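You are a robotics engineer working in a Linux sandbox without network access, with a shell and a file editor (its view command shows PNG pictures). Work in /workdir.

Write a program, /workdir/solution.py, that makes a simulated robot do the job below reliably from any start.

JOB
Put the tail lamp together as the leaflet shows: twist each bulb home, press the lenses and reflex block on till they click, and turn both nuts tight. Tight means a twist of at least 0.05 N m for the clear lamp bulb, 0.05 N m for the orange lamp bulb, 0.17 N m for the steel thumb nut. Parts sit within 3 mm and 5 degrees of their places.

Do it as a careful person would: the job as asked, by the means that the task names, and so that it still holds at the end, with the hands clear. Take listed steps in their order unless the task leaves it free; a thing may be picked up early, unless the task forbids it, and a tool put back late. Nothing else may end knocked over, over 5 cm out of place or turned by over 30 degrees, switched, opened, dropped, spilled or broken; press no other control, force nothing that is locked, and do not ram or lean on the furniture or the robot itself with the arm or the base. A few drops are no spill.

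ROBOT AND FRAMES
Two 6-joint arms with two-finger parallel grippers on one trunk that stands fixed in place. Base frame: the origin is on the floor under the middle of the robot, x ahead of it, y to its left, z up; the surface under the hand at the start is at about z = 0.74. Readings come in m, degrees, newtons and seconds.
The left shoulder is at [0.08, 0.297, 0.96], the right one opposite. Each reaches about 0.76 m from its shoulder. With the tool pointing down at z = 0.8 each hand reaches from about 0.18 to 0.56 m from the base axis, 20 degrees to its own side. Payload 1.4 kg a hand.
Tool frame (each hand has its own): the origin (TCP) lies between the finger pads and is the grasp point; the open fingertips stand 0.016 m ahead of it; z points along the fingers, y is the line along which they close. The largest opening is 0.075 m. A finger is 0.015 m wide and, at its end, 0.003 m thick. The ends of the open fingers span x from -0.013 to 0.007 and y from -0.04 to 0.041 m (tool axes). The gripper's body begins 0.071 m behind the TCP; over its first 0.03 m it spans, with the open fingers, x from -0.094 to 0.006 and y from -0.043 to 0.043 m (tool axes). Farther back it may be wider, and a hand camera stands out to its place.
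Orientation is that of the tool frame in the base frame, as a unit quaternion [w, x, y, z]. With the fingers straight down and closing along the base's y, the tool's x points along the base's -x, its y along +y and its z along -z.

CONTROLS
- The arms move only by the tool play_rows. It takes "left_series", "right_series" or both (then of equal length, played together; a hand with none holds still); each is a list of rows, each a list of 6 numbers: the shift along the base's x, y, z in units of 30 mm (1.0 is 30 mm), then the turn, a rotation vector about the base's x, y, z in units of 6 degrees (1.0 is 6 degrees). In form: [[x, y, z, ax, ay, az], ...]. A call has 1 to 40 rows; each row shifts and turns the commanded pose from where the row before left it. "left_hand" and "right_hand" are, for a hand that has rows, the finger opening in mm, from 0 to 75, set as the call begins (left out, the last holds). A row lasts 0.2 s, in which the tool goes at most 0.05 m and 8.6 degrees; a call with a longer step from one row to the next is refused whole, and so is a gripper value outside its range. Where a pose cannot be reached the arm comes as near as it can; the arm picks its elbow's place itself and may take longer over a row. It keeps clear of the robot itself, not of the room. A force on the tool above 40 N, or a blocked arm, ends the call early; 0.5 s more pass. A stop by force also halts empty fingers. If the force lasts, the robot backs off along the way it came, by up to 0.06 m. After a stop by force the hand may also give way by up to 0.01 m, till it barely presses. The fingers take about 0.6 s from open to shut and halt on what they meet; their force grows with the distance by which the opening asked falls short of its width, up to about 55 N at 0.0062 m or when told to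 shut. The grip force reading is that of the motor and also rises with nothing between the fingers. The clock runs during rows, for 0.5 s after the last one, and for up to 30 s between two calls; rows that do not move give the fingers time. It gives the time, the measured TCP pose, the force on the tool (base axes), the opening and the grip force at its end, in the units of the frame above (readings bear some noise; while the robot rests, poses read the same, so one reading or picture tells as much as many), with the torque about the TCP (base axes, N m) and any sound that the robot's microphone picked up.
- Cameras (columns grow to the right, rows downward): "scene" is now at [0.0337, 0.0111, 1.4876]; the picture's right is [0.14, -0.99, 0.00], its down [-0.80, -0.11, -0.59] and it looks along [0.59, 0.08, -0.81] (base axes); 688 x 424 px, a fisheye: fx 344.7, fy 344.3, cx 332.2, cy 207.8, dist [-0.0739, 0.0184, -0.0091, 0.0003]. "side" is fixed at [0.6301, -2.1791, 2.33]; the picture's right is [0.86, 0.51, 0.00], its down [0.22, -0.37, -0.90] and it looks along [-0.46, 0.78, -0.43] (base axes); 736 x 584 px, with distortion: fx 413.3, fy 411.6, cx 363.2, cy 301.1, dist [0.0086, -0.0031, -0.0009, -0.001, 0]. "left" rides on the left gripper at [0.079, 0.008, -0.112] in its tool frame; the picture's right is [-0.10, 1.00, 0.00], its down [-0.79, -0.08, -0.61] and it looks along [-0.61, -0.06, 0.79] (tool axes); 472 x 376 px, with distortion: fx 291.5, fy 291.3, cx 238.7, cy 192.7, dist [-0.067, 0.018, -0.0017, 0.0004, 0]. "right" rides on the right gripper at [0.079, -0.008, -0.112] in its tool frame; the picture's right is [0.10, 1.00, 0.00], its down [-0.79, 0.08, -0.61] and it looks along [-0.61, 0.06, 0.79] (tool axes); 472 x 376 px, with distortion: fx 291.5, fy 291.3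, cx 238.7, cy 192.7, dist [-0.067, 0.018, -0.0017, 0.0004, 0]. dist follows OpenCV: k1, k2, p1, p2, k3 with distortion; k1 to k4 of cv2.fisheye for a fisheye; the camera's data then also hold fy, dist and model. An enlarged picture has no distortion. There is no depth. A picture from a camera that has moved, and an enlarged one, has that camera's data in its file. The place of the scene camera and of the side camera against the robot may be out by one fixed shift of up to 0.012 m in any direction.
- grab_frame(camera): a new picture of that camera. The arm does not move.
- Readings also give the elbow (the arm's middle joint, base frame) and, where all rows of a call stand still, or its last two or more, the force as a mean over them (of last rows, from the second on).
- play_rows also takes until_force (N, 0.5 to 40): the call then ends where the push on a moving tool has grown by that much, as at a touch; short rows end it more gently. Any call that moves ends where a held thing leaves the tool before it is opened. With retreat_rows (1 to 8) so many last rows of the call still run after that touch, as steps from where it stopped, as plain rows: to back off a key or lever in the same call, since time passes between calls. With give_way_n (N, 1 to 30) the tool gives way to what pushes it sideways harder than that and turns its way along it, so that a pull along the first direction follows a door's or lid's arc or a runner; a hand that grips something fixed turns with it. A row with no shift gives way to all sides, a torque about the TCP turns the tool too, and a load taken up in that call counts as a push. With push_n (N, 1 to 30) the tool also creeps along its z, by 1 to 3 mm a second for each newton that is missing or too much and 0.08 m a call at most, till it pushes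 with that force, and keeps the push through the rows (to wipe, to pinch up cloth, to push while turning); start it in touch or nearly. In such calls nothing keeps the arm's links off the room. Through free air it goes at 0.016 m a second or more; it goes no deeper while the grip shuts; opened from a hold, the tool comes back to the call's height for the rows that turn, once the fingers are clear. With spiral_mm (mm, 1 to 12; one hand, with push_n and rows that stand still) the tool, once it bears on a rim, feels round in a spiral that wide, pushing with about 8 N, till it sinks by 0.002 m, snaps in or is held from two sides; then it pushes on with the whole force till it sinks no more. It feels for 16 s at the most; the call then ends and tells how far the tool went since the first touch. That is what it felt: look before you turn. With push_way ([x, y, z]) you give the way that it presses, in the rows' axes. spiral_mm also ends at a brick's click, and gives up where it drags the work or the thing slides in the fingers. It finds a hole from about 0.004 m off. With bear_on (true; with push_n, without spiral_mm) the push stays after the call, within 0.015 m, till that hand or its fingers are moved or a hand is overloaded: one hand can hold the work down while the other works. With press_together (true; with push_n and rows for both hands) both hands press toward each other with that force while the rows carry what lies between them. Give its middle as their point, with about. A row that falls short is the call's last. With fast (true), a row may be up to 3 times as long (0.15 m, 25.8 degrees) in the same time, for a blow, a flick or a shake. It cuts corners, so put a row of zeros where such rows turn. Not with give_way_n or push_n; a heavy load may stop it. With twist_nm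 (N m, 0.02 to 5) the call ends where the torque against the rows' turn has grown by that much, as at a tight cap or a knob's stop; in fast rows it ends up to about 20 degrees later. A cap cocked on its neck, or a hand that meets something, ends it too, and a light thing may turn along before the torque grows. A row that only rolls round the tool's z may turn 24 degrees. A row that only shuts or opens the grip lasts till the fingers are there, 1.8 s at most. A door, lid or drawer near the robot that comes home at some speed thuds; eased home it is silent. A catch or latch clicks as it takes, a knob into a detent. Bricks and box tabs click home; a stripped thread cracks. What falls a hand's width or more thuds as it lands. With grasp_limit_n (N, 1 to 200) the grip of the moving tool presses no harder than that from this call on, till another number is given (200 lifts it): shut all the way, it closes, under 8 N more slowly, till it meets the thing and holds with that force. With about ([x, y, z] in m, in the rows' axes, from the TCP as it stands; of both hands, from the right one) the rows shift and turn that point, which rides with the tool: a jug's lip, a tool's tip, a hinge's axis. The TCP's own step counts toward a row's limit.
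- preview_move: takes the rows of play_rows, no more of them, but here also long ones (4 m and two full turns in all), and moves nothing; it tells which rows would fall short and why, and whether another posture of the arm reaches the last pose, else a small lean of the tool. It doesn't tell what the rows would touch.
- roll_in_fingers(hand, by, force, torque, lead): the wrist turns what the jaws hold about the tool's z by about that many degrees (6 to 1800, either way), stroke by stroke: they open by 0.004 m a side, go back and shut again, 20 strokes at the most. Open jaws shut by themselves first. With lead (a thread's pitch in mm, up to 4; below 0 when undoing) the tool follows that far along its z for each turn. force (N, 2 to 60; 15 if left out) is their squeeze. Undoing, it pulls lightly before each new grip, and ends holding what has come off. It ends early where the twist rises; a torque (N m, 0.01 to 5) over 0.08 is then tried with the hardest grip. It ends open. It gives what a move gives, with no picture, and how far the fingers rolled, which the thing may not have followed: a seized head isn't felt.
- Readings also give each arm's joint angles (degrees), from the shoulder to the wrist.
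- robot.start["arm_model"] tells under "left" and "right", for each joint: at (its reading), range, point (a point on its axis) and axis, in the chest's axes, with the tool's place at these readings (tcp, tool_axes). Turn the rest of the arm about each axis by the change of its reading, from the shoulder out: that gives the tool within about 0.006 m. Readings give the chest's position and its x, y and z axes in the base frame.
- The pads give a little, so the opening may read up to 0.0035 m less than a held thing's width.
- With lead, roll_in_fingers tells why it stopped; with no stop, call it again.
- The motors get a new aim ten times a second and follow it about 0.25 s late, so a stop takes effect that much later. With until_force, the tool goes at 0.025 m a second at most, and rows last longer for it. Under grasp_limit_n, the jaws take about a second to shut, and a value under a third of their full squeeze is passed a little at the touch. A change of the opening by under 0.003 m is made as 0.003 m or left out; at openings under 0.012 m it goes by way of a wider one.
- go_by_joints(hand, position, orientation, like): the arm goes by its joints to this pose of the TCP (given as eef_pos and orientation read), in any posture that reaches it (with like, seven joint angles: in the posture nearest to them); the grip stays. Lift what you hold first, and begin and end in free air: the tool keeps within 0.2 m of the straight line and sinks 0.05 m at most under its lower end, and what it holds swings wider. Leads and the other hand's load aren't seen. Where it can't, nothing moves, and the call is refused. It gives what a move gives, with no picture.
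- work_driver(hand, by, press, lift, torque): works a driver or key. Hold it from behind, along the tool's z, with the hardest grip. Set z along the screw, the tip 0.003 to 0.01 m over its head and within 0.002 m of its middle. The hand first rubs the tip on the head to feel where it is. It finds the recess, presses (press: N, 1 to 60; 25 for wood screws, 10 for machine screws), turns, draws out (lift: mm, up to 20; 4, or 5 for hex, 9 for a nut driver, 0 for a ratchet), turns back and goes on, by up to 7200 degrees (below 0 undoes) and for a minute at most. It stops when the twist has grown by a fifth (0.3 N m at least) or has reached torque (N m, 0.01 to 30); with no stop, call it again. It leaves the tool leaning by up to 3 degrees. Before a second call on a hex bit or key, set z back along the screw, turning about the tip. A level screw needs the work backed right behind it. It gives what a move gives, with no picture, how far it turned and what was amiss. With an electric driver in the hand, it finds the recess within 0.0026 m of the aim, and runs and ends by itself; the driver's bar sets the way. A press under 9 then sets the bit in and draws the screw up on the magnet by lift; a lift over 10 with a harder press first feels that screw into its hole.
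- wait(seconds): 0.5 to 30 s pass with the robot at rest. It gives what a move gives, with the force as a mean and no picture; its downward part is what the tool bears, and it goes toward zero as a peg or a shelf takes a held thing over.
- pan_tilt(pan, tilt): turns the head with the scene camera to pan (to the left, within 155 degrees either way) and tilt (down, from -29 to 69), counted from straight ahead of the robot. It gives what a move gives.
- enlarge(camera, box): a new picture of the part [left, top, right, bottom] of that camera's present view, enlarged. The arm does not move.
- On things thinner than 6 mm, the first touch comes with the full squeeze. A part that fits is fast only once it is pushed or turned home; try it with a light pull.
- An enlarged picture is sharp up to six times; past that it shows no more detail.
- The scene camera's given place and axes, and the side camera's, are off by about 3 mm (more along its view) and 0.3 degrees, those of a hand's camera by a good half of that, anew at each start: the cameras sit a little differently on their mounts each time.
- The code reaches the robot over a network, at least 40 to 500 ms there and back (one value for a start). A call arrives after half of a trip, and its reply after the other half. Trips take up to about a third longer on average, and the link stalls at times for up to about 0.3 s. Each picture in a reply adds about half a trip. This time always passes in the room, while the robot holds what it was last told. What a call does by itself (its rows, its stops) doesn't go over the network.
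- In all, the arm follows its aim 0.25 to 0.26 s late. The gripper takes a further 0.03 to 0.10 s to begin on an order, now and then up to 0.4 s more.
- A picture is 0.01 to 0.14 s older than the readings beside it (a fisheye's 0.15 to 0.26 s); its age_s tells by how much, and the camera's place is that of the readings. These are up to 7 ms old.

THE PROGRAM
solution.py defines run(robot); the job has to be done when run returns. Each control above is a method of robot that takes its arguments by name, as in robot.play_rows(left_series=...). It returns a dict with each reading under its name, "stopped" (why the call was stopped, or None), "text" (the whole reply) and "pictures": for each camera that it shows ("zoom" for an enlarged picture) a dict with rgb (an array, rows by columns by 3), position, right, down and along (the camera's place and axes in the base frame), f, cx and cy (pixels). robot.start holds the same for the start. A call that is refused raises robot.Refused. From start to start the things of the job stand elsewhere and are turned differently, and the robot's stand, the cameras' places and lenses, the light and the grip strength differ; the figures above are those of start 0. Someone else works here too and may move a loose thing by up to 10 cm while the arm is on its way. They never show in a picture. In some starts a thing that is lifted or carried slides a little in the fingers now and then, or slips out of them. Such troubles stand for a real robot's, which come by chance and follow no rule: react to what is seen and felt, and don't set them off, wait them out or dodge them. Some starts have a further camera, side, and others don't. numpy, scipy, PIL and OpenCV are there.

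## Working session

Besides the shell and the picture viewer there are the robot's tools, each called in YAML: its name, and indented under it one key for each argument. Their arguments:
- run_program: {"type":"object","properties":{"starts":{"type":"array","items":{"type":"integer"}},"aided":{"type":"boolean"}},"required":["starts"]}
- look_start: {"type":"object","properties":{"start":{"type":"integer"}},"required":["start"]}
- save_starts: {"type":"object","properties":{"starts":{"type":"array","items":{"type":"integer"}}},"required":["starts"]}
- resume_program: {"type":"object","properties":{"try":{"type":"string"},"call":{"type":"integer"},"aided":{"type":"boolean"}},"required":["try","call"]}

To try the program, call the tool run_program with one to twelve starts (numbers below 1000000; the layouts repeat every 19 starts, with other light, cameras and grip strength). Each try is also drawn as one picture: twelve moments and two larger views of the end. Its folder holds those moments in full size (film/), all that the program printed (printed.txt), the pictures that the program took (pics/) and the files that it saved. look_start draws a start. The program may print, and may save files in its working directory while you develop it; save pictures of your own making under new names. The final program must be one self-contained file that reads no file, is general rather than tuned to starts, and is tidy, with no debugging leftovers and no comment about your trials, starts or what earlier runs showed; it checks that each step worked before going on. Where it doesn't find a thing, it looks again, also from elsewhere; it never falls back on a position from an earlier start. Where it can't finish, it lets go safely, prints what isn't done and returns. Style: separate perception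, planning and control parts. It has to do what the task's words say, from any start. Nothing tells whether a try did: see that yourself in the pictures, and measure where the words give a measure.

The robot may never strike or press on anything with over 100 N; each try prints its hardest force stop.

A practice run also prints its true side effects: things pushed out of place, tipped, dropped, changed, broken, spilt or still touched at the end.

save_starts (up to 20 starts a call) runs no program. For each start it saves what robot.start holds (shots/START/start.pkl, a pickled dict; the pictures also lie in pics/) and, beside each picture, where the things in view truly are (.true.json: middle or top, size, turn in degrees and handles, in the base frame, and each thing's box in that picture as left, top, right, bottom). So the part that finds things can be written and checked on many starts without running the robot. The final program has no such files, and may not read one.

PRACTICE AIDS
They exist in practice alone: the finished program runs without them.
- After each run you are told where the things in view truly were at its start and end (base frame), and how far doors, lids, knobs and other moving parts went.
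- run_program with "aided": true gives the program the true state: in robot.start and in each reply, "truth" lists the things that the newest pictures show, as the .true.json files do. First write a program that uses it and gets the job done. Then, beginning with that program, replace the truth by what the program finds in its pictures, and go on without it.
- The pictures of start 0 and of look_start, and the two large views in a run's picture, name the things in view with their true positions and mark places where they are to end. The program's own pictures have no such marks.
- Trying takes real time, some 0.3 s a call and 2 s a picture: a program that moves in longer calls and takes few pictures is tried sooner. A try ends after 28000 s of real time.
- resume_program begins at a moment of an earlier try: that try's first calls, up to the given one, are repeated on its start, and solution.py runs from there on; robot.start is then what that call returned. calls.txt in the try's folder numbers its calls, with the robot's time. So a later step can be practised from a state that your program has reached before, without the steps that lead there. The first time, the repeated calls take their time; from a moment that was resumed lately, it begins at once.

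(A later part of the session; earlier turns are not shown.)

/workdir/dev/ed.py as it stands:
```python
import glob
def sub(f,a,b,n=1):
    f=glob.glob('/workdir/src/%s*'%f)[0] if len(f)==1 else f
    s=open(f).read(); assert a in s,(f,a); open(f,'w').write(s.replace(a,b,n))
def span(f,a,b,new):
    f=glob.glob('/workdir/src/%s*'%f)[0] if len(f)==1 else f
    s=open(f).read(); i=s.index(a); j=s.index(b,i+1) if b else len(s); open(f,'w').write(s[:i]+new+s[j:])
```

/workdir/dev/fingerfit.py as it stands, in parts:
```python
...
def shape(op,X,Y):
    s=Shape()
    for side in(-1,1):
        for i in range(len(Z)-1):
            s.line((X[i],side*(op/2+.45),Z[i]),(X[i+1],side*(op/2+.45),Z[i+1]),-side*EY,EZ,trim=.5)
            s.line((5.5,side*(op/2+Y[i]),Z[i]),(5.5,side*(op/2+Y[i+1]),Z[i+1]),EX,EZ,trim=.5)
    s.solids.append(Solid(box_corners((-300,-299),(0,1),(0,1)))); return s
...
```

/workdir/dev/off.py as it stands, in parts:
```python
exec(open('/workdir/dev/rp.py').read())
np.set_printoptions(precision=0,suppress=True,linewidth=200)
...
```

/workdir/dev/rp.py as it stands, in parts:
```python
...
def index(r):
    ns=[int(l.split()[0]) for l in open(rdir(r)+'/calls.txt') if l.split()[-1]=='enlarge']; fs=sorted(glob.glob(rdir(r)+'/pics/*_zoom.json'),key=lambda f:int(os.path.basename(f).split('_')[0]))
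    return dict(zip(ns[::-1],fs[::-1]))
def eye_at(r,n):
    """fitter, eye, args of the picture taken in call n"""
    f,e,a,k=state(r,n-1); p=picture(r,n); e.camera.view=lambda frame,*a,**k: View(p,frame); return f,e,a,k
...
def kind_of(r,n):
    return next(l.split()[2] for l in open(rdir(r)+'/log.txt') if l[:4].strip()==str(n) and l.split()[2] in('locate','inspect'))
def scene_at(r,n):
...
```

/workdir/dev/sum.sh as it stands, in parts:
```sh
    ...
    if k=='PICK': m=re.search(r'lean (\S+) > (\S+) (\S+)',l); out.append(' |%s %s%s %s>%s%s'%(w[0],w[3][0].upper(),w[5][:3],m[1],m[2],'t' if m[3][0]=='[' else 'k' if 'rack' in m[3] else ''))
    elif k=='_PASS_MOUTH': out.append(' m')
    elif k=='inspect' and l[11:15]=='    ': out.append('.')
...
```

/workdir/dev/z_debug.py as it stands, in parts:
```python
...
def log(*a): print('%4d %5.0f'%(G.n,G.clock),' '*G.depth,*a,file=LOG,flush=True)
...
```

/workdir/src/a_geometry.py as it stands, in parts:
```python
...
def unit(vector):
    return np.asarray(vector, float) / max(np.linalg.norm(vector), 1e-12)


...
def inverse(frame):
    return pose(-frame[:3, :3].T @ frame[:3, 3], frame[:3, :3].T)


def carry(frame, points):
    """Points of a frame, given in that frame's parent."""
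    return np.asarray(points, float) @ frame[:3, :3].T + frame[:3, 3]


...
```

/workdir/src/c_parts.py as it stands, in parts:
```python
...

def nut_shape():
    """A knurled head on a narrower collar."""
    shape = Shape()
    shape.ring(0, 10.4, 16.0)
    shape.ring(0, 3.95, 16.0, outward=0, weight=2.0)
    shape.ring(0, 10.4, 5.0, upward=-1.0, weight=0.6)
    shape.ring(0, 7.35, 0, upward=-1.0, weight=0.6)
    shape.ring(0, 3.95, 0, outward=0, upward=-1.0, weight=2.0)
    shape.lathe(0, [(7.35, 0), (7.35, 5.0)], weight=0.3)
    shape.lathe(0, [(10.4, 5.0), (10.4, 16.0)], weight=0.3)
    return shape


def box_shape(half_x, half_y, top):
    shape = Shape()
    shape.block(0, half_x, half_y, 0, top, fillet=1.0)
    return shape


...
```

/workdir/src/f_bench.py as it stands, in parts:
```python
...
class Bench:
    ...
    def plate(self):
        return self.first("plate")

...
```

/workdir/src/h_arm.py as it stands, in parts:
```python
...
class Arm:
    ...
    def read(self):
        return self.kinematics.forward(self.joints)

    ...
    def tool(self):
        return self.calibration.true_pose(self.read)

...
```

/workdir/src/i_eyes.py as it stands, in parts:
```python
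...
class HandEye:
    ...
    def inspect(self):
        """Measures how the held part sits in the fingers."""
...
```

```bash
cd /workdir; cat > /tmp/t15.py <<'E'
exec(open('/workdir/dev/rp.py').read())
import re,collections
np.set_printoptions(precision=1,suppress=True,linewidth=200)
out=[]
for d in sorted(glob.glob('/workdir/runs/04[45]*_*')):
    r=os.path.basename(d).replace('_start',':'); armed=False
    for l in open(d+'/log.txt'):
        w=l.split()
        if len(w)<4: continue
        if w[2]=='_PASS_MOUTH': armed=True
        if armed and w[2]=='inspect':
            armed=False
            v=[np.array(x.split(),float) for x in re.findall(r'\[([-\d\. e]+)\]',l)]
            if len(v)<4 or w[3]!='nut': continue
            f,e,a,k=eye_at(r,int(w[0])); A=e.arm
            for _ in range(3): e.inspect()
            P=inverse(f.bench.plate.frame); est=carry(P@A.tool@A.grip,A.held.shape.middle); ray=unit(est-(P@A.tool@e.mount)[:3,3])
            out.append([(v[3]-v[2])@ray,(est*1e3-v[2])@ray])
out=np.array(out); print(out.T,np.median(out,0))
E
python /tmp/t15.py; python - <<'E'
exec(open('/workdir/dev/ed.py').read())
s=open('/workdir/src/c_parts.py').read(); i=s.index('def nut_shape'); j=s.index('def box_shape')
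open('/workdir/src/c_parts.py','w').write(s[:i]+s[i:j].replace('10.4','10.28').replace('7.35','7.28')+s[j:])
E
python /tmp/t15.py
```

```text
[[1.4 2.3 4.  2.  1.3 2.1 2.4 1.2 0.8]
 [1.4 2.5 4.1 2.1 1.3 2.2 2.3 1.1 1.3]] [2.  2.1]
[[1.4 2.3 4.  2.  1.3 2.1 2.4 1.2 0.8]
 [0.5 1.7 3.9 1.2 0.8 1.8 1.1 0.7 0.1]] [2.  1.1]
```

```bash
cd /workdir; dev/lg 045:162 170 232 'PICK|INSERT|insp|_PASS|_STIR|push|close_in|MISH' | cut -c1-140 | head -40;  dev/lg 045:162 358 420 'PICK|INSERT|insp|close_in|MISH' | cut -c1-140; dev/lg 045:162 1200 1389 'TWIST|MISH'; dev/lg 045:162 1375 1389 | cut -c1-140; dev/lg 045:162 752 757 | cut -c1-140
```

```text
170 PICK left grey reflector [322. 376.2 751.3] lean 0 > 0 TURN reflector cost 4.6 q [17. 26.2 126.9 27.2 0.2 -2.7]
174 close_in -> [-0.1 -1.2 26.9] [-0.5 0.3 0.1]
178 close_in -> [0.9 0.2 -1.1] [-0.4 0.3 -0.]
181 inspect reflector x1 sup 0.97 [0.1 0. -0.7] [-0. -0.2 0.] op 48.2 T[-247.6 164.3 37.] tilt 0 est[-248.1 162.4 37.2] 
181 INSERT left TURN reflector
184 inspect reflector x1 sup 0.94 [0.1 0. -0.1] [-0. 0.1 0.] op 48.2 T[-46.7 0.2 67.] tilt 0 est[-47. 0.7 67.4] 
184 close_in -> [1.1 0.6 56.1] [0.1 -0. 0.2]
184 _PASS_MOUTH left
188 close_in -> [-0.9 -0. 2.8] [0.1 0. -0.2]
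191 inspect reflector x1 sup 0.92 [-0.1 0. 0.1] [0. 0. 0.] op 48.2 T[-47.4 -0.5 43.] tilt 0 est[-47.4 0. 44.2] 
191 _STIR left
192 push [0.3 0.3 -2.1] [-1.4 0.9 -3.6] [-1.6, 0.7, 0.7]
193 push [-0. -0. -2.] [-0.4 0.8 -3.2] [3.6, -4.5, -1.5]
195 inspect reflector x1 sup 0.90 [0.1 0. -0.1] [-0. 0.1 0.] op 48.2 T[-48.2 -1.1 40.] tilt 0 est[-48.4 -0.3 40.9] 
199 _STIR left
200 push [0.3 0.3 -2.1] [-0.6 1. 0.5] [0.2, -1.1, 4.0]
201 push [-0.4 0.4 -2.3] [-0.5 0.3 0.4] [4.4, -1.5, 3.0]
202 push [-0.6 -0.6 -2.5] [-0.4 -1.5 0.8] [-0.6, 1.0, -0.4]
203 push [0.8 -0.8 -2.8] [0.4 0.4 0.5] [-6.0, 1.2, 3.0]
204 push [1. 1. -3.2] [-0.1 2.6 0.5] [0.8, -2.9, 4.5]
205 push [-1.4 1.4 -3.7] [-3.2 1.1 0.3] [1.7, -0.3, 1.5]
206 push [-0. -0. -5.] [-1.2 -0.2 0.1] [-0.8, -0.3, 5.8]
207 push [-0. -0. -2.] [-0.8 0.1 0.6] [-4.7, 2.6, 3.1]
209 _STIR left
210 push [0.3 0.3 -2.1] [-0.7 0.8 0.2] [1.3, -2.4, 2.3]
211 push [-0.4 0.4 -2.3] [-1.7 0.8 0.4] [1.4, -0.2, 2.4]
212 push [-0.6 -0.6 -2.5] [0.1 -0.3 0.8] [4.2, -4.1, 1.1]
213 push [0.8 -0.8 -2.8] [0.2 0.5 0.5] [-3.0, 1.2, 1.1]
214 push [1. 1. -3.2] [-0.6 3.1 -0.] [-0.1, -1.6, 4.4]
215 push [-1.4 1.4 -3.7] [-3.2 1.1 0.7] [5.0, -2.2, 3.6]
216 push [-0. -0. -5.] [-1. 0.3 -0.] [0.6, -0.1, 6.6]
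217 push [-0. -0. -2.] [-1.3 0.7 1.1] [0.2, 0.9, 1.0]
219 _STIR left
220 push [0.3 0.3 -2.1] [-1. 0.6 0.3] [-3.1, 0.6, 5.8]
221 push [-0.4 0.4 -2.3] [-1.3 0. 0.8] [1.9, -1.5, 4.7]
222 push [-0.6 -0.6 -2.5] [-1.3 -0.6 1.1] [-1.9, 1.2, 1.7]
223 push [0.8 -0.8 -2.8] [-0.1 0.1 0.7] [-2.3, 0.1, 2.7]
224 push [1. 1. -3.2] [-0.4 2.8 0.4] [1.7, -2.9, 4.6]
225 push [-1.4 1.4 -3.7] [-3.4 0.4 0.3] [-1.1, 0.5, 6.0]
226 push [-0. -0. -5.] [-1. -0.1 0.4] [1.5, -1.1, 6.6]
358 PICK left grey reflector [186.8 155.2 751.3] lean -20 > -20 TAIL reflector cost 13.4 q [-34.8 29.1 133. 35.2 -11.5 -33.3]
365 close_in -> [1.5 1. 26.3] [0.4 0. 0.]
371 close_in -> [1.1 0.7 0.5] [-0. 0.1 -0.1]
374 inspect reflector x1 sup 0.92 [0.6 0.2 -1.7] [0.1 0.1 0.1] op 48.2 T[-186.7 -79.8 36.] tilt 0 est[-185.4 -80.5 36.8] 
374 INSERT left TAIL reflector
378 inspect reflector x1 sup 0.91 [0.1 -0. -0.1] [-0.1 0.1 -0.] op 48.2 T[77.1 -2. 65.] tilt 1 est[77.9 -1.2 67.3] 
378 close_in -> [-2. -1.3 56.] [0.3 0.2 0.1]
382 close_in -> [-0.1 0. 3.5] [0.2 0.2 -0.1]
385 inspect reflector x1 sup 0.84 [0.2 -0. -0.2] [0.1 0.4 0.1] op 48.2 T[79.9 -0.7 39.] tilt 0 est[80.4 0.6 40.9] 
419 MISHAP the reflector sticks on its way down
1389 MISHAP something is in the left hand's way
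1376 locate l plate x5 sup 0.75/0.75 n273 [2.5 -1.6 -0.1] [0.1 0. -0.] slide [-2.9 2.8 0. 0.3] 
1378 locate l plate x5 sup 0.73/0.73 n247 [0.1 -0.7 0.3] [0. -0. -0.] slide [-0. 0.1 0. 0.] 
1380 locate l plate x1 sup 0.76/0.76 n248 [-0.1 -0.1 -0.4] [-0.1 -0. -0.] slide [0. 0. 0. 0.] 
1380 close_in -> [6.2 0. 0.8] [-0.4 0.7 -0.6]
1383 stroke (False, 60) lag -0.3 op 19.8 [-0.05, -0.07, 0.0]
1386 locate l plate x1 sup 0.76/0.76 n260 [5.2 -1.5 0.6] [-0. 0.1 -0.] slide [-0.9 0.4 0. 0.3] 
1388 locate l plate x5 sup 0.74/0.74 n259 [-0.2 -1.6 -0.6] [-0. -0. -0.] slide [0.3 1.1 0. 0.2] 
1389 close_in -> [9.5 -1.6 -0.7] [-0.8 1. -0.2]
1389 MISHAP something is in the left hand's way
1389 END undone ['left nut', 'right nut'] real 2249 cpu 179
754 inspect lens x1 sup 0.92 [-1.1 0.2 -0.8] [0. -0.2 0.] op 57.4 T[403.2 -46.8 48.] tilt 1 est[405.1 -45. 50.5] 
754 INSERT right TURN lens
756 locate r plate x5 sup 0.34/0.43 n85 [0. 0. 0.] [0. 0. 0.] slide [-0.5 0.9 0. -0.1] FAIL
756 MISHAP the plate does not show where it should be
757 PUT_DOWN right
```

```bash
cd /workdir && ls && ls runs | tail -30 && wc -l src/* && cat src/h_arm.py
```

```text
data
dev
exp
old
pics
runs
shots
solution.py
src
start0
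view
035_start109
035_start111
036_start10
037_start103
037_start104
037_start105
037_start108
037_start112
037_start98
038_start101
038_start124
038_start143
038_start97
039_start124
039_start143
040_start143
041_start112
042_start0
043_start143
044_start152
044_start153
045_start154
045_start155
045_start156
045_start157
045_start158
045_start159
045_start160
045_start161
045_start162
   157 src/a_geometry.py
   209 src/b_shapes.py
   159 src/c_parts.py
   220 src/d_vision.py
   242 src/e_survey.py
   210 src/f_bench.py
   404 src/g_plan.py
   237 src/h_arm.py
   236 src/i_eyes.py
   271 src/j_skills.py
   168 src/k_job.py
  2513 total
# =============================================================================
# Control: the arms
# =============================================================================


class Mishap(Exception):
    """A step that went otherwise than planned."""


class Link:
    """The line to the robot: keeps the newest readings and what has been heard."""

    def __init__(self, robot):
        self.robot, self.readings, self.heard = robot, dict(robot.start), ""

    def call(self, name, **arguments):
        try:
            reply = getattr(self.robot, name)(**arguments)
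        except self.robot.Refused as refusal:
            raise Mishap(f"{name} was refused: {refusal}") from refusal
        self.readings.update(reply)
        self.heard += str(reply.get("heard", ""))
        return reply

    def has_heard(self, sound):
        """Whether there was such a sound since this was last asked."""
        heard, self.heard = sound in self.heard, self.heard.replace(sound, "")
        return heard


class Calibration:
    """Kalman filter for the way from an arm's readings to where its tool truly is.

    Its state: an offset for each joint, the sag of four joints under their load, the place of the
    arm's root, and a rest that holds only near the posture in which it was seen."""

    REST = np.r_[[0.7 * MM] * 3, [0.2 * DEG] * 3]
    PLAY = 0.8 * MM
    MASSES = (1.2, 0.8, 0.4, 0.8)       # at the elbow, the two wrist joints and in the gripper

    def __init__(self, kinematics):
        self.kinematics = kinematics
        self.state = np.r_[np.zeros(6), np.array([0.05, 0.02, 0.35, 0.05]) * DEG, np.zeros(12)]
        self.covariance = np.diag(np.r_[np.array([0.7, 1.0, 1.0, 2.0, 2.0, 2.0]) * DEG,
                                        np.array([0.04, 0.05, 0.3, 0.3]) * DEG,
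                                        [6 * MM] * 2, 3 * MM, [0.3 * DEG] * 3, self.REST] ** 2)
        self.seen_at = np.zeros(6)

    def loads(self, joints):
        tool, points, axes = self.kinematics.chain(joints)
        masses = zip(self.MASSES, (points[2], points[3], points[4], points[5] + 0.07 * tool[:3, 2]), (2, 3, 4, 6))
        moments = sum(mass * (place - points) * (np.arange(6) < count)[:, None] for mass, place, count in masses)
        return np.sum(axes * np.cross(moments, -9.8 * EZ), axis=1)[1:5]

    def offsets(self, joints):
        return self.state[:6] + np.r_[0, self.state[6:10] * self.loads(joints), 0]

    def nearness(self, joints):
        return np.exp(-np.linalg.norm(joints - self.seen_at) / (60 * DEG))

    @property
    def root(self):
        return small_motion(self.state[10:16], self.kinematics.root)

    def true_pose(self, read):
        joints = self.kinematics.solve(read)[0]
        tool = self.root @ self.kinematics.forward(joints + self.offsets(joints))
        return small_motion(self.state[16:] * self.nearness(joints), tool[:3, 3]) @ tool

    def read_pose(self, tool):
        joints = self.kinematics.solve(inverse(self.root) @ tool)[0]
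        rest = self.state[16:] * self.nearness(joints - self.offsets(joints))
        joints = self.kinematics.solve(inverse(self.root) @ small_motion(-rest, tool[:3, 3]) @ tool)[0]
        return self.kinematics.forward(joints - self.offsets(joints - self.offsets(joints)))

    def _sensitivity(self, joints):
        """Moves the filter's rest to this posture; gives the tool's shift and turn for a change of state."""
        keep = np.r_[np.ones(16), np.full(6, 0.97 * self.nearness(joints))]
        self.state = self.state * np.r_[np.ones(16), np.full(6, self.nearness(joints))]
        self.covariance = (self.covariance * np.outer(keep, keep)
                           + np.diag(np.r_[np.zeros(16), self.REST ** 2] * (1 - keep ** 2)))
        self.seen_at = joints
        true = joints + self.offsets(joints)
        jacobian, root = self.kinematics.jacobian(true), np.eye(6)
        root[:3, 3:] = np.cross(np.eye(3), self.kinematics.forward(true)[:3, 3] - self.kinematics.root).T
        return np.hstack([jacobian, jacobian[:, 1:5] * self.loads(joints), root, np.eye(6)])

    def doubt(self, read):
        """Covariance of the true pose about the TCP, after a move."""
        self.covariance[16:19, 16:19] += np.eye(3) * self.PLAY ** 2
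        sensitivity = self._sensitivity(self.kinematics.solve(read)[0])
        return sensitivity @ self.covariance @ sensitivity.T

    def learn(self, read, seen, information):
        """Takes in that the tool was seen at this pose."""
        for final in (False, True):
            sensitivity = self._sensitivity(self.kinematics.solve(read)[0])
            doubt = sensitivity @ self.covariance @ sensitivity.T
            gain = self.covariance @ sensitivity.T @ np.linalg.inv(doubt)
            self.state = self.state + gain @ np.concatenate(difference(seen, self.true_pose(read)))
            if final:
                left = np.linalg.inv(np.linalg.inv(doubt) + information)
                self.covariance = self.covariance - gain @ (doubt - left) @ gain.T


class Arm:
    """One arm: what it reads, where it truly is, and its plain moves."""

    SLACK = np.array([0.25, 0.42, 0.15, 0.12, 0.18, 0.16]) * DEG     # by which friction makes the joints trail
    BACKLASH = np.array([0.15, 0, 0, 0, 0, 0]) * DEG
    STIFFNESS = np.array([80.0, 80, 80, 10, 10, 10])                 # N m a radian

    def __init__(self, link, side):
        self.link, self.side = link, side
        self.kinematics = Kinematics(side)
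        self.mirror = self.kinematics.mirror
        self.calibration = Calibration(self.kinematics)
        self.command = self.measured                        # the pose last sent
        self.aim = self.kinematics.solve(self.command)[0]   # the joints that were meant by it
        self.squeezing = False
        self.held, self.grip = None, None                   # the thing in the fingers, and its pose in tool axes

    def reading(self, name):
        return self.link.readings[f"{self.side}_{name}"]

    @property
    def measured(self):
        w, x, y, z = self.reading("orientation")
        return pose(self.reading("eef_pos"), Rotation.from_quat([x, y, z, w]).as_matrix())

    @property
    def joints(self):
        """The joints by the motors' readings, less the gears' backlash."""
        motors = self.kinematics.solve(self.measured)[0]
        return np.clip(self.aim, motors - self.BACKLASH, motors + self.BACKLASH)

    @property
    def read(self):
        return self.kinematics.forward(self.joints)

    @property
    def tool(self):
        return self.calibration.true_pose(self.read)

    @property
    def opening(self):
        return self.reading("opening")

    @property
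    def lag(self):
        """By how much the hand stays behind its aim in a clockwise turn."""
        return difference(self.read, self.kinematics.forward(self.aim))[1][2]

    def solve(self, tools):
        """Joints and their room for true poses."""
        offsets = self.calibration.offsets(np.array([0, 45, 70, 45, 0, 0]) * DEG)
        return self.kinematics.solve(inverse(self.calibration.root) @ tools, offsets)

    def nearest_joints(self, tool):
        return self.kinematics.within_limits(self.solve(tool)[0], -5 * DEG)

    def forward(self, joints):
        return self.calibration.root @ self.kinematics.forward(joints)

    def screens(self):
        """The parts of the robot that this hand's camera sees."""
        tool = self.tool
        return [Thing("hand", FINGERS[side], tool @ pose(EY * side * self.opening / 2), 1.2 * MM)
                for side in (-1, 1)] + [Thing("hand", PALM, tool, 2 * MM), CHEST]

    def drive(self, aims, opening=None, pause=1, **options):
        """Leads the joints through these readings, a row each. Tells whether a twist ended the move."""
        rows = []
        for aim in aims:
            aim = self.kinematics.within_limits(aim, 0.5 * DEG)
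            command = self.kinematics.forward(aim + self.SLACK * np.clip((aim - self.aim) / (0.02 * DEG), -1, 1))
            shift, angle = difference(command, self.command)
            count = int(max(np.linalg.norm(shift) / 0.049, np.linalg.norm(angle) / (8.5 * DEG))) + 1
            rows += [(np.r_[shift / 0.03, angle / (6 * DEG)] / count).tolist()] * count
            self.command, self.aim = command, aim
        rows += [[0.0] * 6] * pause
        if opening is not None:
            options[f"{self.side}_hand"] = float(np.clip(opening, 0, WIDEST) / MM)
        for first in range(0, len(rows), 40):
            before = self.opening
            reply = self.link.call("play_rows", **{f"{self.side}_series": rows[first:first + 40]}, **options)
            trouble = reply["stopped"] or ("a pose is out of reach" if aims and "out of reach" in reply["text"] else "")
            if self.held and ("left the tool" in trouble or self.opening < min(before / 2, 8 * MM)):
                trouble, self.held = f"the {self.held.kind} slipped out of the fingers", None
            if trouble:
                self.command, self.aim = self.measured, self.kinematics.solve(self.measured)[0]
                if "torque grew" in trouble:
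                    return True
                raise Mishap(trouble)
        return False

    def follow(self, tools, trim=False, **options):
        """Leads the tool through true poses; with trim, the joints' present miss is made up for."""
        miss, skin, aims = self.aim - self.joints if trim else 0, laden_skin(self, self.opening), []
        for tool in tools:
            read = self.calibration.read_pose(tool)
            detour = max(depth_in_chest(carry(frame, skin)) for frame in (tool, read))
            aims.append(self.kinematics.solve(shifted(read, EX * detour))[0] + miss)
        return self.drive(aims, **options)

    def check_unhindered(self):
        """Makes sure that nothing keeps the hand beside or above its aim."""
        x, y, z = difference(self.read, self.kinematics.forward(self.aim))[0]
        if np.linalg.norm([x, y, max(z, 0)]) > 18 * MM:
            raise Mishap(f"something is in the {self.side} hand's way")

    def restate(self):
        """Tells the robot the commanded pose outright, since the rows lose track of it in a stop."""
        x, y, z, w = Rotation.from_matrix(self.command[:3, :3]).as_quat().tolist()
        with contextlib.suppress(Mishap):
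            self.link.call("go_by_joints", hand=self.side, position=self.command[:3, 3].tolist(),
                           orientation=[w, x, y, z], like=list(self.reading("joint angles")))

    def creep(self, goal, stride=6 * MM):
        """A short, straight and exact move."""
        self.follow(straight(self.tool, goal, stride), trim=True)

    def rise(self, height):
        self.follow(straight(self.tool, shifted(self.tool, EZ * height), 10 * MM), pause=0)

    def set_fingers(self, opening, force=200):
        self.squeezing = opening == 0
        self.drive([], opening, pause=2, grasp_limit_n=force)

    def push(self, tools, spot, forces, pause=1):
        """With the tool stopped at a pose, or led through poses, exerts these forces, a row each, with a spot of it."""
        aims = []
        for tool, force in zip(np.broadcast_to(tools, (len(forces), 4, 4)), forces):
            joints = self.kinematics.solve(self.calibration.read_pose(tool))[0]
            wrench = np.r_[force, np.cross(tool[:3, :3] @ spot, force)]
            aims.append(joints + wrench @ self.kinematics.jacobian(joints) / self.STIFFNESS)
        self.drive(aims, pause=pause)
```

```bash
cd /workdir && cat src/j_skills.py
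```

```text
# =============================================================================
# Control: what one hand does, guided by its camera
# =============================================================================

GRIP_FORCE = {"reflector": 45, "bulb": 45, "lens": 45, "block": 45, "nut": 200, "rim": 200, "plate": 200}
TIGHT_LAG = {"bulb": 1.7 * DEG, "nut": 2.8 * DEG}       # the wrist gives by a degree for 0.125 N m
THREAD_LEAD = 1 * MM / (360 * DEG)
DRAG_FORCE = 4.0
STIR_FORCE = {"reflector": 2.0, "bulb": 1.2, "lens": 2.0, "block": 2.0, "nut": 1.4, "rim": 2.0}


class Hand:
    """An arm with its camera. Each skill checks its outcome and raises a Mishap if that is amiss."""

    def __init__(self, link, bench, side):
        self.link, self.bench = link, bench
        self.arm = Arm(link, side)
        self.eye = HandEye(link, bench, self.arm)
        self.parked = False

    def travel(self, goal, opening=None):
        path = plan_path(self.bench, self.arm, goal, max(opening or 0, self.arm.opening))
        if path is None:
            raise Mishap(f"the {self.arm.side} hand has no free way")
        self.parked = False
        self.arm.follow(path, opening=opening)
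        self.arm.check_unhindered()

    def approach(self, goal, opening=None, focus=None):
        self.travel(goal, opening)
        if focus and len(LIES[focus.kind]) > 1:
            self.eye.check_lie(focus)
        self.eye.check_surroundings(focus)

    def outstretched(self, bearing, reach, height, lean=0.0, aside=0.0):
        """A pose of the tool at some bearing and reach from the arm's root."""
        place = self.arm.kinematics.root * [1, 1, 0] + turn(EZ * bearing) @ [reach, 0, height]
        return leaning(place, bearing + aside, lean)

    def park(self):
        """Takes the arm out of the way of the other one and of the scene camera."""
        if not self.parked:
            self.travel(self.outstretched(88 * DEG * self.arm.mirror, 0.26, 0.98))
            self.parked = True

    def calibrate(self):
        """Learns where the camera and the tool truly are, from a few looks at the plate."""
        plate, mounted = self.bench.plate, False
        way = plate.position - self.arm.kinematics.root
        for reach, height, lean, aside in ((0.42, 0.93, 15, 0), (0.47, 0.89, 25, 25), (0.44, 0.88, 15, -25)):
            self.travel(self.outstretched(np.arctan2(way[1], way[0]), reach, height, lean * DEG, aside * DEG), WIDEST)
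            mounted = mounted or self.eye.learn_mount()
            self.eye.locate(plate)

    def close_in(self, focus, local, heights, tolerance, spot=PAD):
        """Comes down by these heights over a pose in the focus' frame till a spot of the tool is right above it."""
        arm = self.arm
        for height in heights:
            goal, tool = shifted(focus.frame @ local, EZ * height), arm.tool
            miss = carry(goal, spot) - carry(tool, spot)
            aligned = np.linalg.norm(difference(goal, tool)[1]) < 0.8 * DEG
            if aligned and np.linalg.norm(miss[:2]) < tolerance and abs(miss[2]) < 1.5 * MM + height / 20:
                return
            arm.creep(shifted(tool, miss) if aligned else goal)
            arm.check_unhindered()
            self.eye.locate(focus)

    def pick(self, hop):
        arm, thing = self.arm, hop.thing
        focus = self.bench.plate if thing in self.bench.fitted else thing
        take = inverse(focus.frame) @ thing.frame @ hop.take
        self.approach(shifted(focus.frame @ take, EZ * 50 * MM), hop.opening, focus)
        self.close_in(focus, take, np.array([28, 26, 24]) * MM, 2 * MM)
        focus.doubt = 0.2 * MM      # from farther down, its heading shows less well
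        self.close_in(focus, take, np.array([1, 0, 0]) * MM, 1.2 * MM)
        arm.set_fingers(0, GRIP_FORCE[thing.kind])
        if abs(arm.opening + 1 * MM - hop.grasp.width) > 3 * MM:
            arm.set_fingers(hop.opening)
            raise Mishap(f"the fingers missed the {thing.kind}")
        grip = inverse(arm.tool) @ thing.frame
        arm.held, arm.grip = thing, shifted(grip, -EY * carry(grip @ hop.take, PAD)[1])
        self.bench.unseat(thing)
        arm.rise(25 * MM)
        self.eye.inspect()

    def let_go(self, opening, frame):
        """Leaves the held part, which is then taken to lie at a frame."""
        arm, thing = self.arm, self.arm.held
        thing.frame, thing.doubt, arm.held = frame, 3 * MM, None
        arm.set_fingers(opening)
        arm.rise(40 * MM)

    def put_down(self, places):
        arm = self.arm
        frame, opening = self._plan_leave(places)
        goal = frame @ inverse(arm.grip)
        self.approach(shifted(goal, EZ * 60 * MM))
        self.bench.hazards.append(frame[:3, 3])     # in case that the way down is blocked
        arm.follow(straight(arm.tool, shifted(goal, EZ * 15 * MM), 9 * MM))
        arm.creep(shifted(goal, -EZ * 1.5 * MM))
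        self.bench.hazards.pop()
        self.let_go(opening, settled(arm.held.at(frame)))

    def _plan_leave(self, places):
        plan = plan_leave(self.bench, self.arm, places)
        if plan is None:
            raise Mishap(f"the {self.arm.held.kind} cannot be brought to its place with this grip")
        return plan

    def insert(self, seat):
        """Brings the held part down into a seat and leaves it there."""
        arm, thing, base, levels = self.arm, self.arm.held, self.bench.first(seat.base), seat.levels
        frame, opening = self._plan_leave([self.bench.place_of(seat)])
        local = shifted(inverse(base.frame) @ frame, -EZ * levels.release)
        self.travel(shifted(base.frame @ local @ inverse(arm.grip), EZ * levels.entry))
        self.eye.locate(base)
        self.eye.inspect()
        self.close_in(base, local @ inverse(arm.grip), [levels.entry - 3 * MM], 3 * MM, arm.grip[:3, 3])
        for mouth in levels.mouths:
            self._pass_mouth(base, shifted(local, EZ * mouth))
        self._lower(base, shifted(local, EZ * levels.release))
        arm.follow([arm.tool], pause=0)
        self.let_go(opening, shifted(base.frame @ local, EZ * levels.rest))

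    def _miss(self, base, local):
        """How far the held part's foot is from a pose in the base's frame."""
        return (self.arm.tool @ self.arm.grip - base.frame @ local)[:3, 3]

    def _pass_mouth(self, base, local):
        """Lines the held part up just above a mouth and works it in, anew till that succeeds."""
        arm = self.arm

        def inside():
            self.eye.locate(base)
            self.eye.inspect()
            miss = self._miss(base, local)
            return miss[2] < -2.6 * MM and np.linalg.norm(miss[:2]) < 4.5 * MM

        for _ in range(5):
            self.close_in(base, local @ inverse(arm.grip), np.array([5, 3.5, 2.5, 2]) * MM, 1 * MM, arm.grip[:3, 3])
            arm.creep(shifted(arm.tool, -self._miss(base, local) - EZ * 5.5 * MM), 3 * MM)
            if inside():
                return
            self._stir(base, local, 3.5 * MM)
            if inside():
                return
            arm.rise(10 * MM)
            self.eye.locate(base)
        raise Mishap(f"the {arm.held.kind} does not go into its seat")

    def _lower(self, base, local):
        """Takes the held part on down to a pose in the base's frame, and works it loose where it sticks."""
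        arm, pushes = self.arm, [2 * MM, 6 * MM, 7 * MM, 12 * MM, 20 * MM]
        while (height := self._miss(base, local)[2]) > 1.8 * MM:
            if not pushes:
                raise Mishap(f"the {arm.held.kind} sticks on its way down")
            if pushes[0] > 6 * MM:
                self._stir(base, shifted(local, EZ * height), min(height - 1 * MM, 3.5 * MM))
            goal = shifted(base.frame @ local, np.r_[self._miss(base, local)[:2] / 2, -pushes.pop(0)])
            arm.follow(straight(arm.tool, goal @ inverse(arm.grip), 4 * MM))
            self.eye.locate(base)

    def _stir(self, base, local, depth):
        """Bears lightly on a mouth, twisting and feeling round in growing circles, till the part sinks or slides."""
        arm, foot = self.arm, base.frame @ local
        angles, twist = np.arange(10) * np.pi / 4, min(2 * MM / arm.held.shape.radius, 2.5 * DEG)
        for aside in np.geomspace(0.45, STIR_FORCE[arm.held.kind], 6):
            tools = np.array([turned(foot, EZ * twist * np.sin(0.55 * angle)) for angle in angles]) @ inverse(arm.grip)
            forces = aside * np.column_stack([np.cos(angles), np.sin(angles), 0 * angles]) - (1.7 + aside) * EZ
            arm.push(tools, arm.grip[:3, 3], forces, pause=0)
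            miss = self._miss(base, local)
            if miss[2] < -depth or np.linalg.norm(miss[:2]) > 4 * MM:
                break
            angles += 10 * np.pi / 4
        else:
            arm.push(foot @ inverse(arm.grip), arm.grip[:3, 3], np.outer([3.5, 4.5, 5], -EZ))
        arm.push(foot @ inverse(arm.grip), arm.grip[:3, 3], np.outer([2], -EZ), pause=0)

    def withdraw(self):
        """Gets clear of the work after a mishap, and puts down what is held."""
        arm = self.arm
        if not arm.held and arm.squeezing:
            arm.set_fingers(arm.opening + 6 * MM)
        if arm.tool[2, 3] < TABLE + 0.1:
            arm.rise(40 * MM)
        arm.restate()
        if arm.held:
            self.put_down(free_places(self.bench, arm.held) or [arm.held.frame])

    def check_seated(self, seat, height):
        """Makes sure that the part in a seat stands straight, and no higher than this."""
        thing, plate = seat.thing, self.bench.plate
        local = inverse(plate.frame) @ thing.frame
        try:
            self.eye.locate(thing, spread(np.array([0.7, 0.7, 3]) * MM, np.array([2, 2, 0.5]) * DEG))
            seen = inverse(plate.frame) @ thing.frame
        finally:
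            thing.frame = plate.frame @ local
        if seen[2, 3] > height + 3 * MM or angle_between(seen[:3, 2], EZ) > 8 * DEG:
            raise Mishap(f"the {seat.name} does not sit as it should")

    def drag(self, drag):
        """Bears on a part with a fingertip and draws it along the table."""
        arm, thing = self.arm, drag.thing
        self.approach(shifted(thing.frame @ drag.take, EZ * 35 * MM), WIDEST, thing)
        self.close_in(thing, drag.take, np.array([10, 6, 5]) * MM, 2 * MM, drag.spot)
        start, bearing = thing.frame @ drag.take, -DRAG_FORCE * EZ
        path = straight(start, shifted(start, drag.pull), 4 * MM)
        arm.push(start, drag.spot, np.outer([0, 0.4, 0.7, 1], bearing), pause=0)
        self.bench.forget(thing)
        arm.push(np.array(path), drag.spot, [bearing + 0.5 * DRAG_FORCE * unit(drag.pull)] * len(path))
        arm.push(arm.tool, drag.spot, np.outer([0.7, 0.3, 0], bearing), pause=0)
        arm.rise(35 * MM)

    def press(self, tool, strengths):
        """Presses ever harder with the shut fingers at this pose; tells whether something clicked."""
        arm, plate = self.arm, self.bench.plate
        local = inverse(plate.frame) @ tool
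        self.approach(shifted(tool, EZ * 25 * MM), 0.0, plate)
        self.close_in(plate, local, np.array([6, 4]) * MM, 2 * MM, FINGERTIP)
        arm.creep(shifted(plate.frame @ local, -EZ * 3 * MM), 4 * MM)
        for forces in itertools.pairwise((1, *strengths)):
            arm.push(arm.tool, FINGERTIP, np.outer(np.linspace(*forces, 5)[1:], -EZ), pause=3)
            if clicked := self.link.has_heard("snap"):
                break
        arm.push(arm.tool, FINGERTIP, np.outer([10, 5, 2, 0], -EZ))
        arm.rise(30 * MM)
        return clicked

    def twist(self, seat, stroke, most):
        """Turns a seated part clockwise, stroke by stroke; tells whether it got tight."""
        arm, thing, plate = self.arm, seat.thing, self.bench.plate

        def arc(start, end, lift=0.0):
            bearings = np.linspace(start, end, int(abs(end - start) / (7.5 * DEG)) + 2)[1:]
            return [shifted(twisting_tool(thing, bearing, stroke.lean), EZ * lift) for bearing in bearings]

        self.approach(arc(stroke.start, stroke.start, 40 * MM)[0], stroke.opening, plate)
        self.close_in(plate, inverse(plate.frame) @ arc(stroke.start, stroke.start)[0], [22 * MM, 20 * MM], 1.5 * MM)
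        tight, gripped, total = False, True, 0.0
        while gripped and not tight and total < most:
            if total:
                arm.follow(arc(stroke.end, stroke.start, 2 * MM))
                self.eye.locate(plate)
            self.close_in(plate, inverse(plate.frame) @ arc(stroke.start, stroke.start)[0], [1 * MM] * 2, 2 * MM)
            arm.creep(arc(stroke.start, stroke.start)[0])
            arm.set_fingers(0, GRIP_FORCE[thing.kind])
            if gripped := arm.opening > 15 * MM:
                room = thing.position[2] - TABLE - seat.levels.home
                tight, angle = self._stroke(arc, stroke, TIGHT_LAG[thing.kind], warily=room < 0.1 * MM)
                total += max(angle, 5 * DEG)
                thing.frame = shifted(thing.frame, -EZ * (room if tight else min(room, THREAD_LEAD * angle)))
            arm.set_fingers(stroke.opening)
        arm.rise(35 * MM)
        return tight

    def _stroke(self, arc, stroke, tight_lag, warily):
        """Turns the gripped part freely, and by small steps where it resists. Tells if it is tight, and the angle."""
        arm, bearing, small_steps = self.arm, stroke.start, 8 * warily
        while bearing > stroke.end + 1e-6:
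            if small_steps:
                goal = max(bearing - 2.5 * DEG, stroke.end)
                arm.follow(arc(bearing, goal, -1 * MM), pause=2)
                bearing, small_steps = goal, small_steps - 1
            elif arm.follow(arc(bearing, stroke.end, -1 * MM), twist_nm=0.12):
                bearing, small_steps = bearing + wrap(heading(arm.tool) + np.pi - bearing), 8
            else:
                bearing = stroke.end
            if arm.lag > tight_lag:
                return True, stroke.start - bearing
        return False, stroke.start - bearing
```

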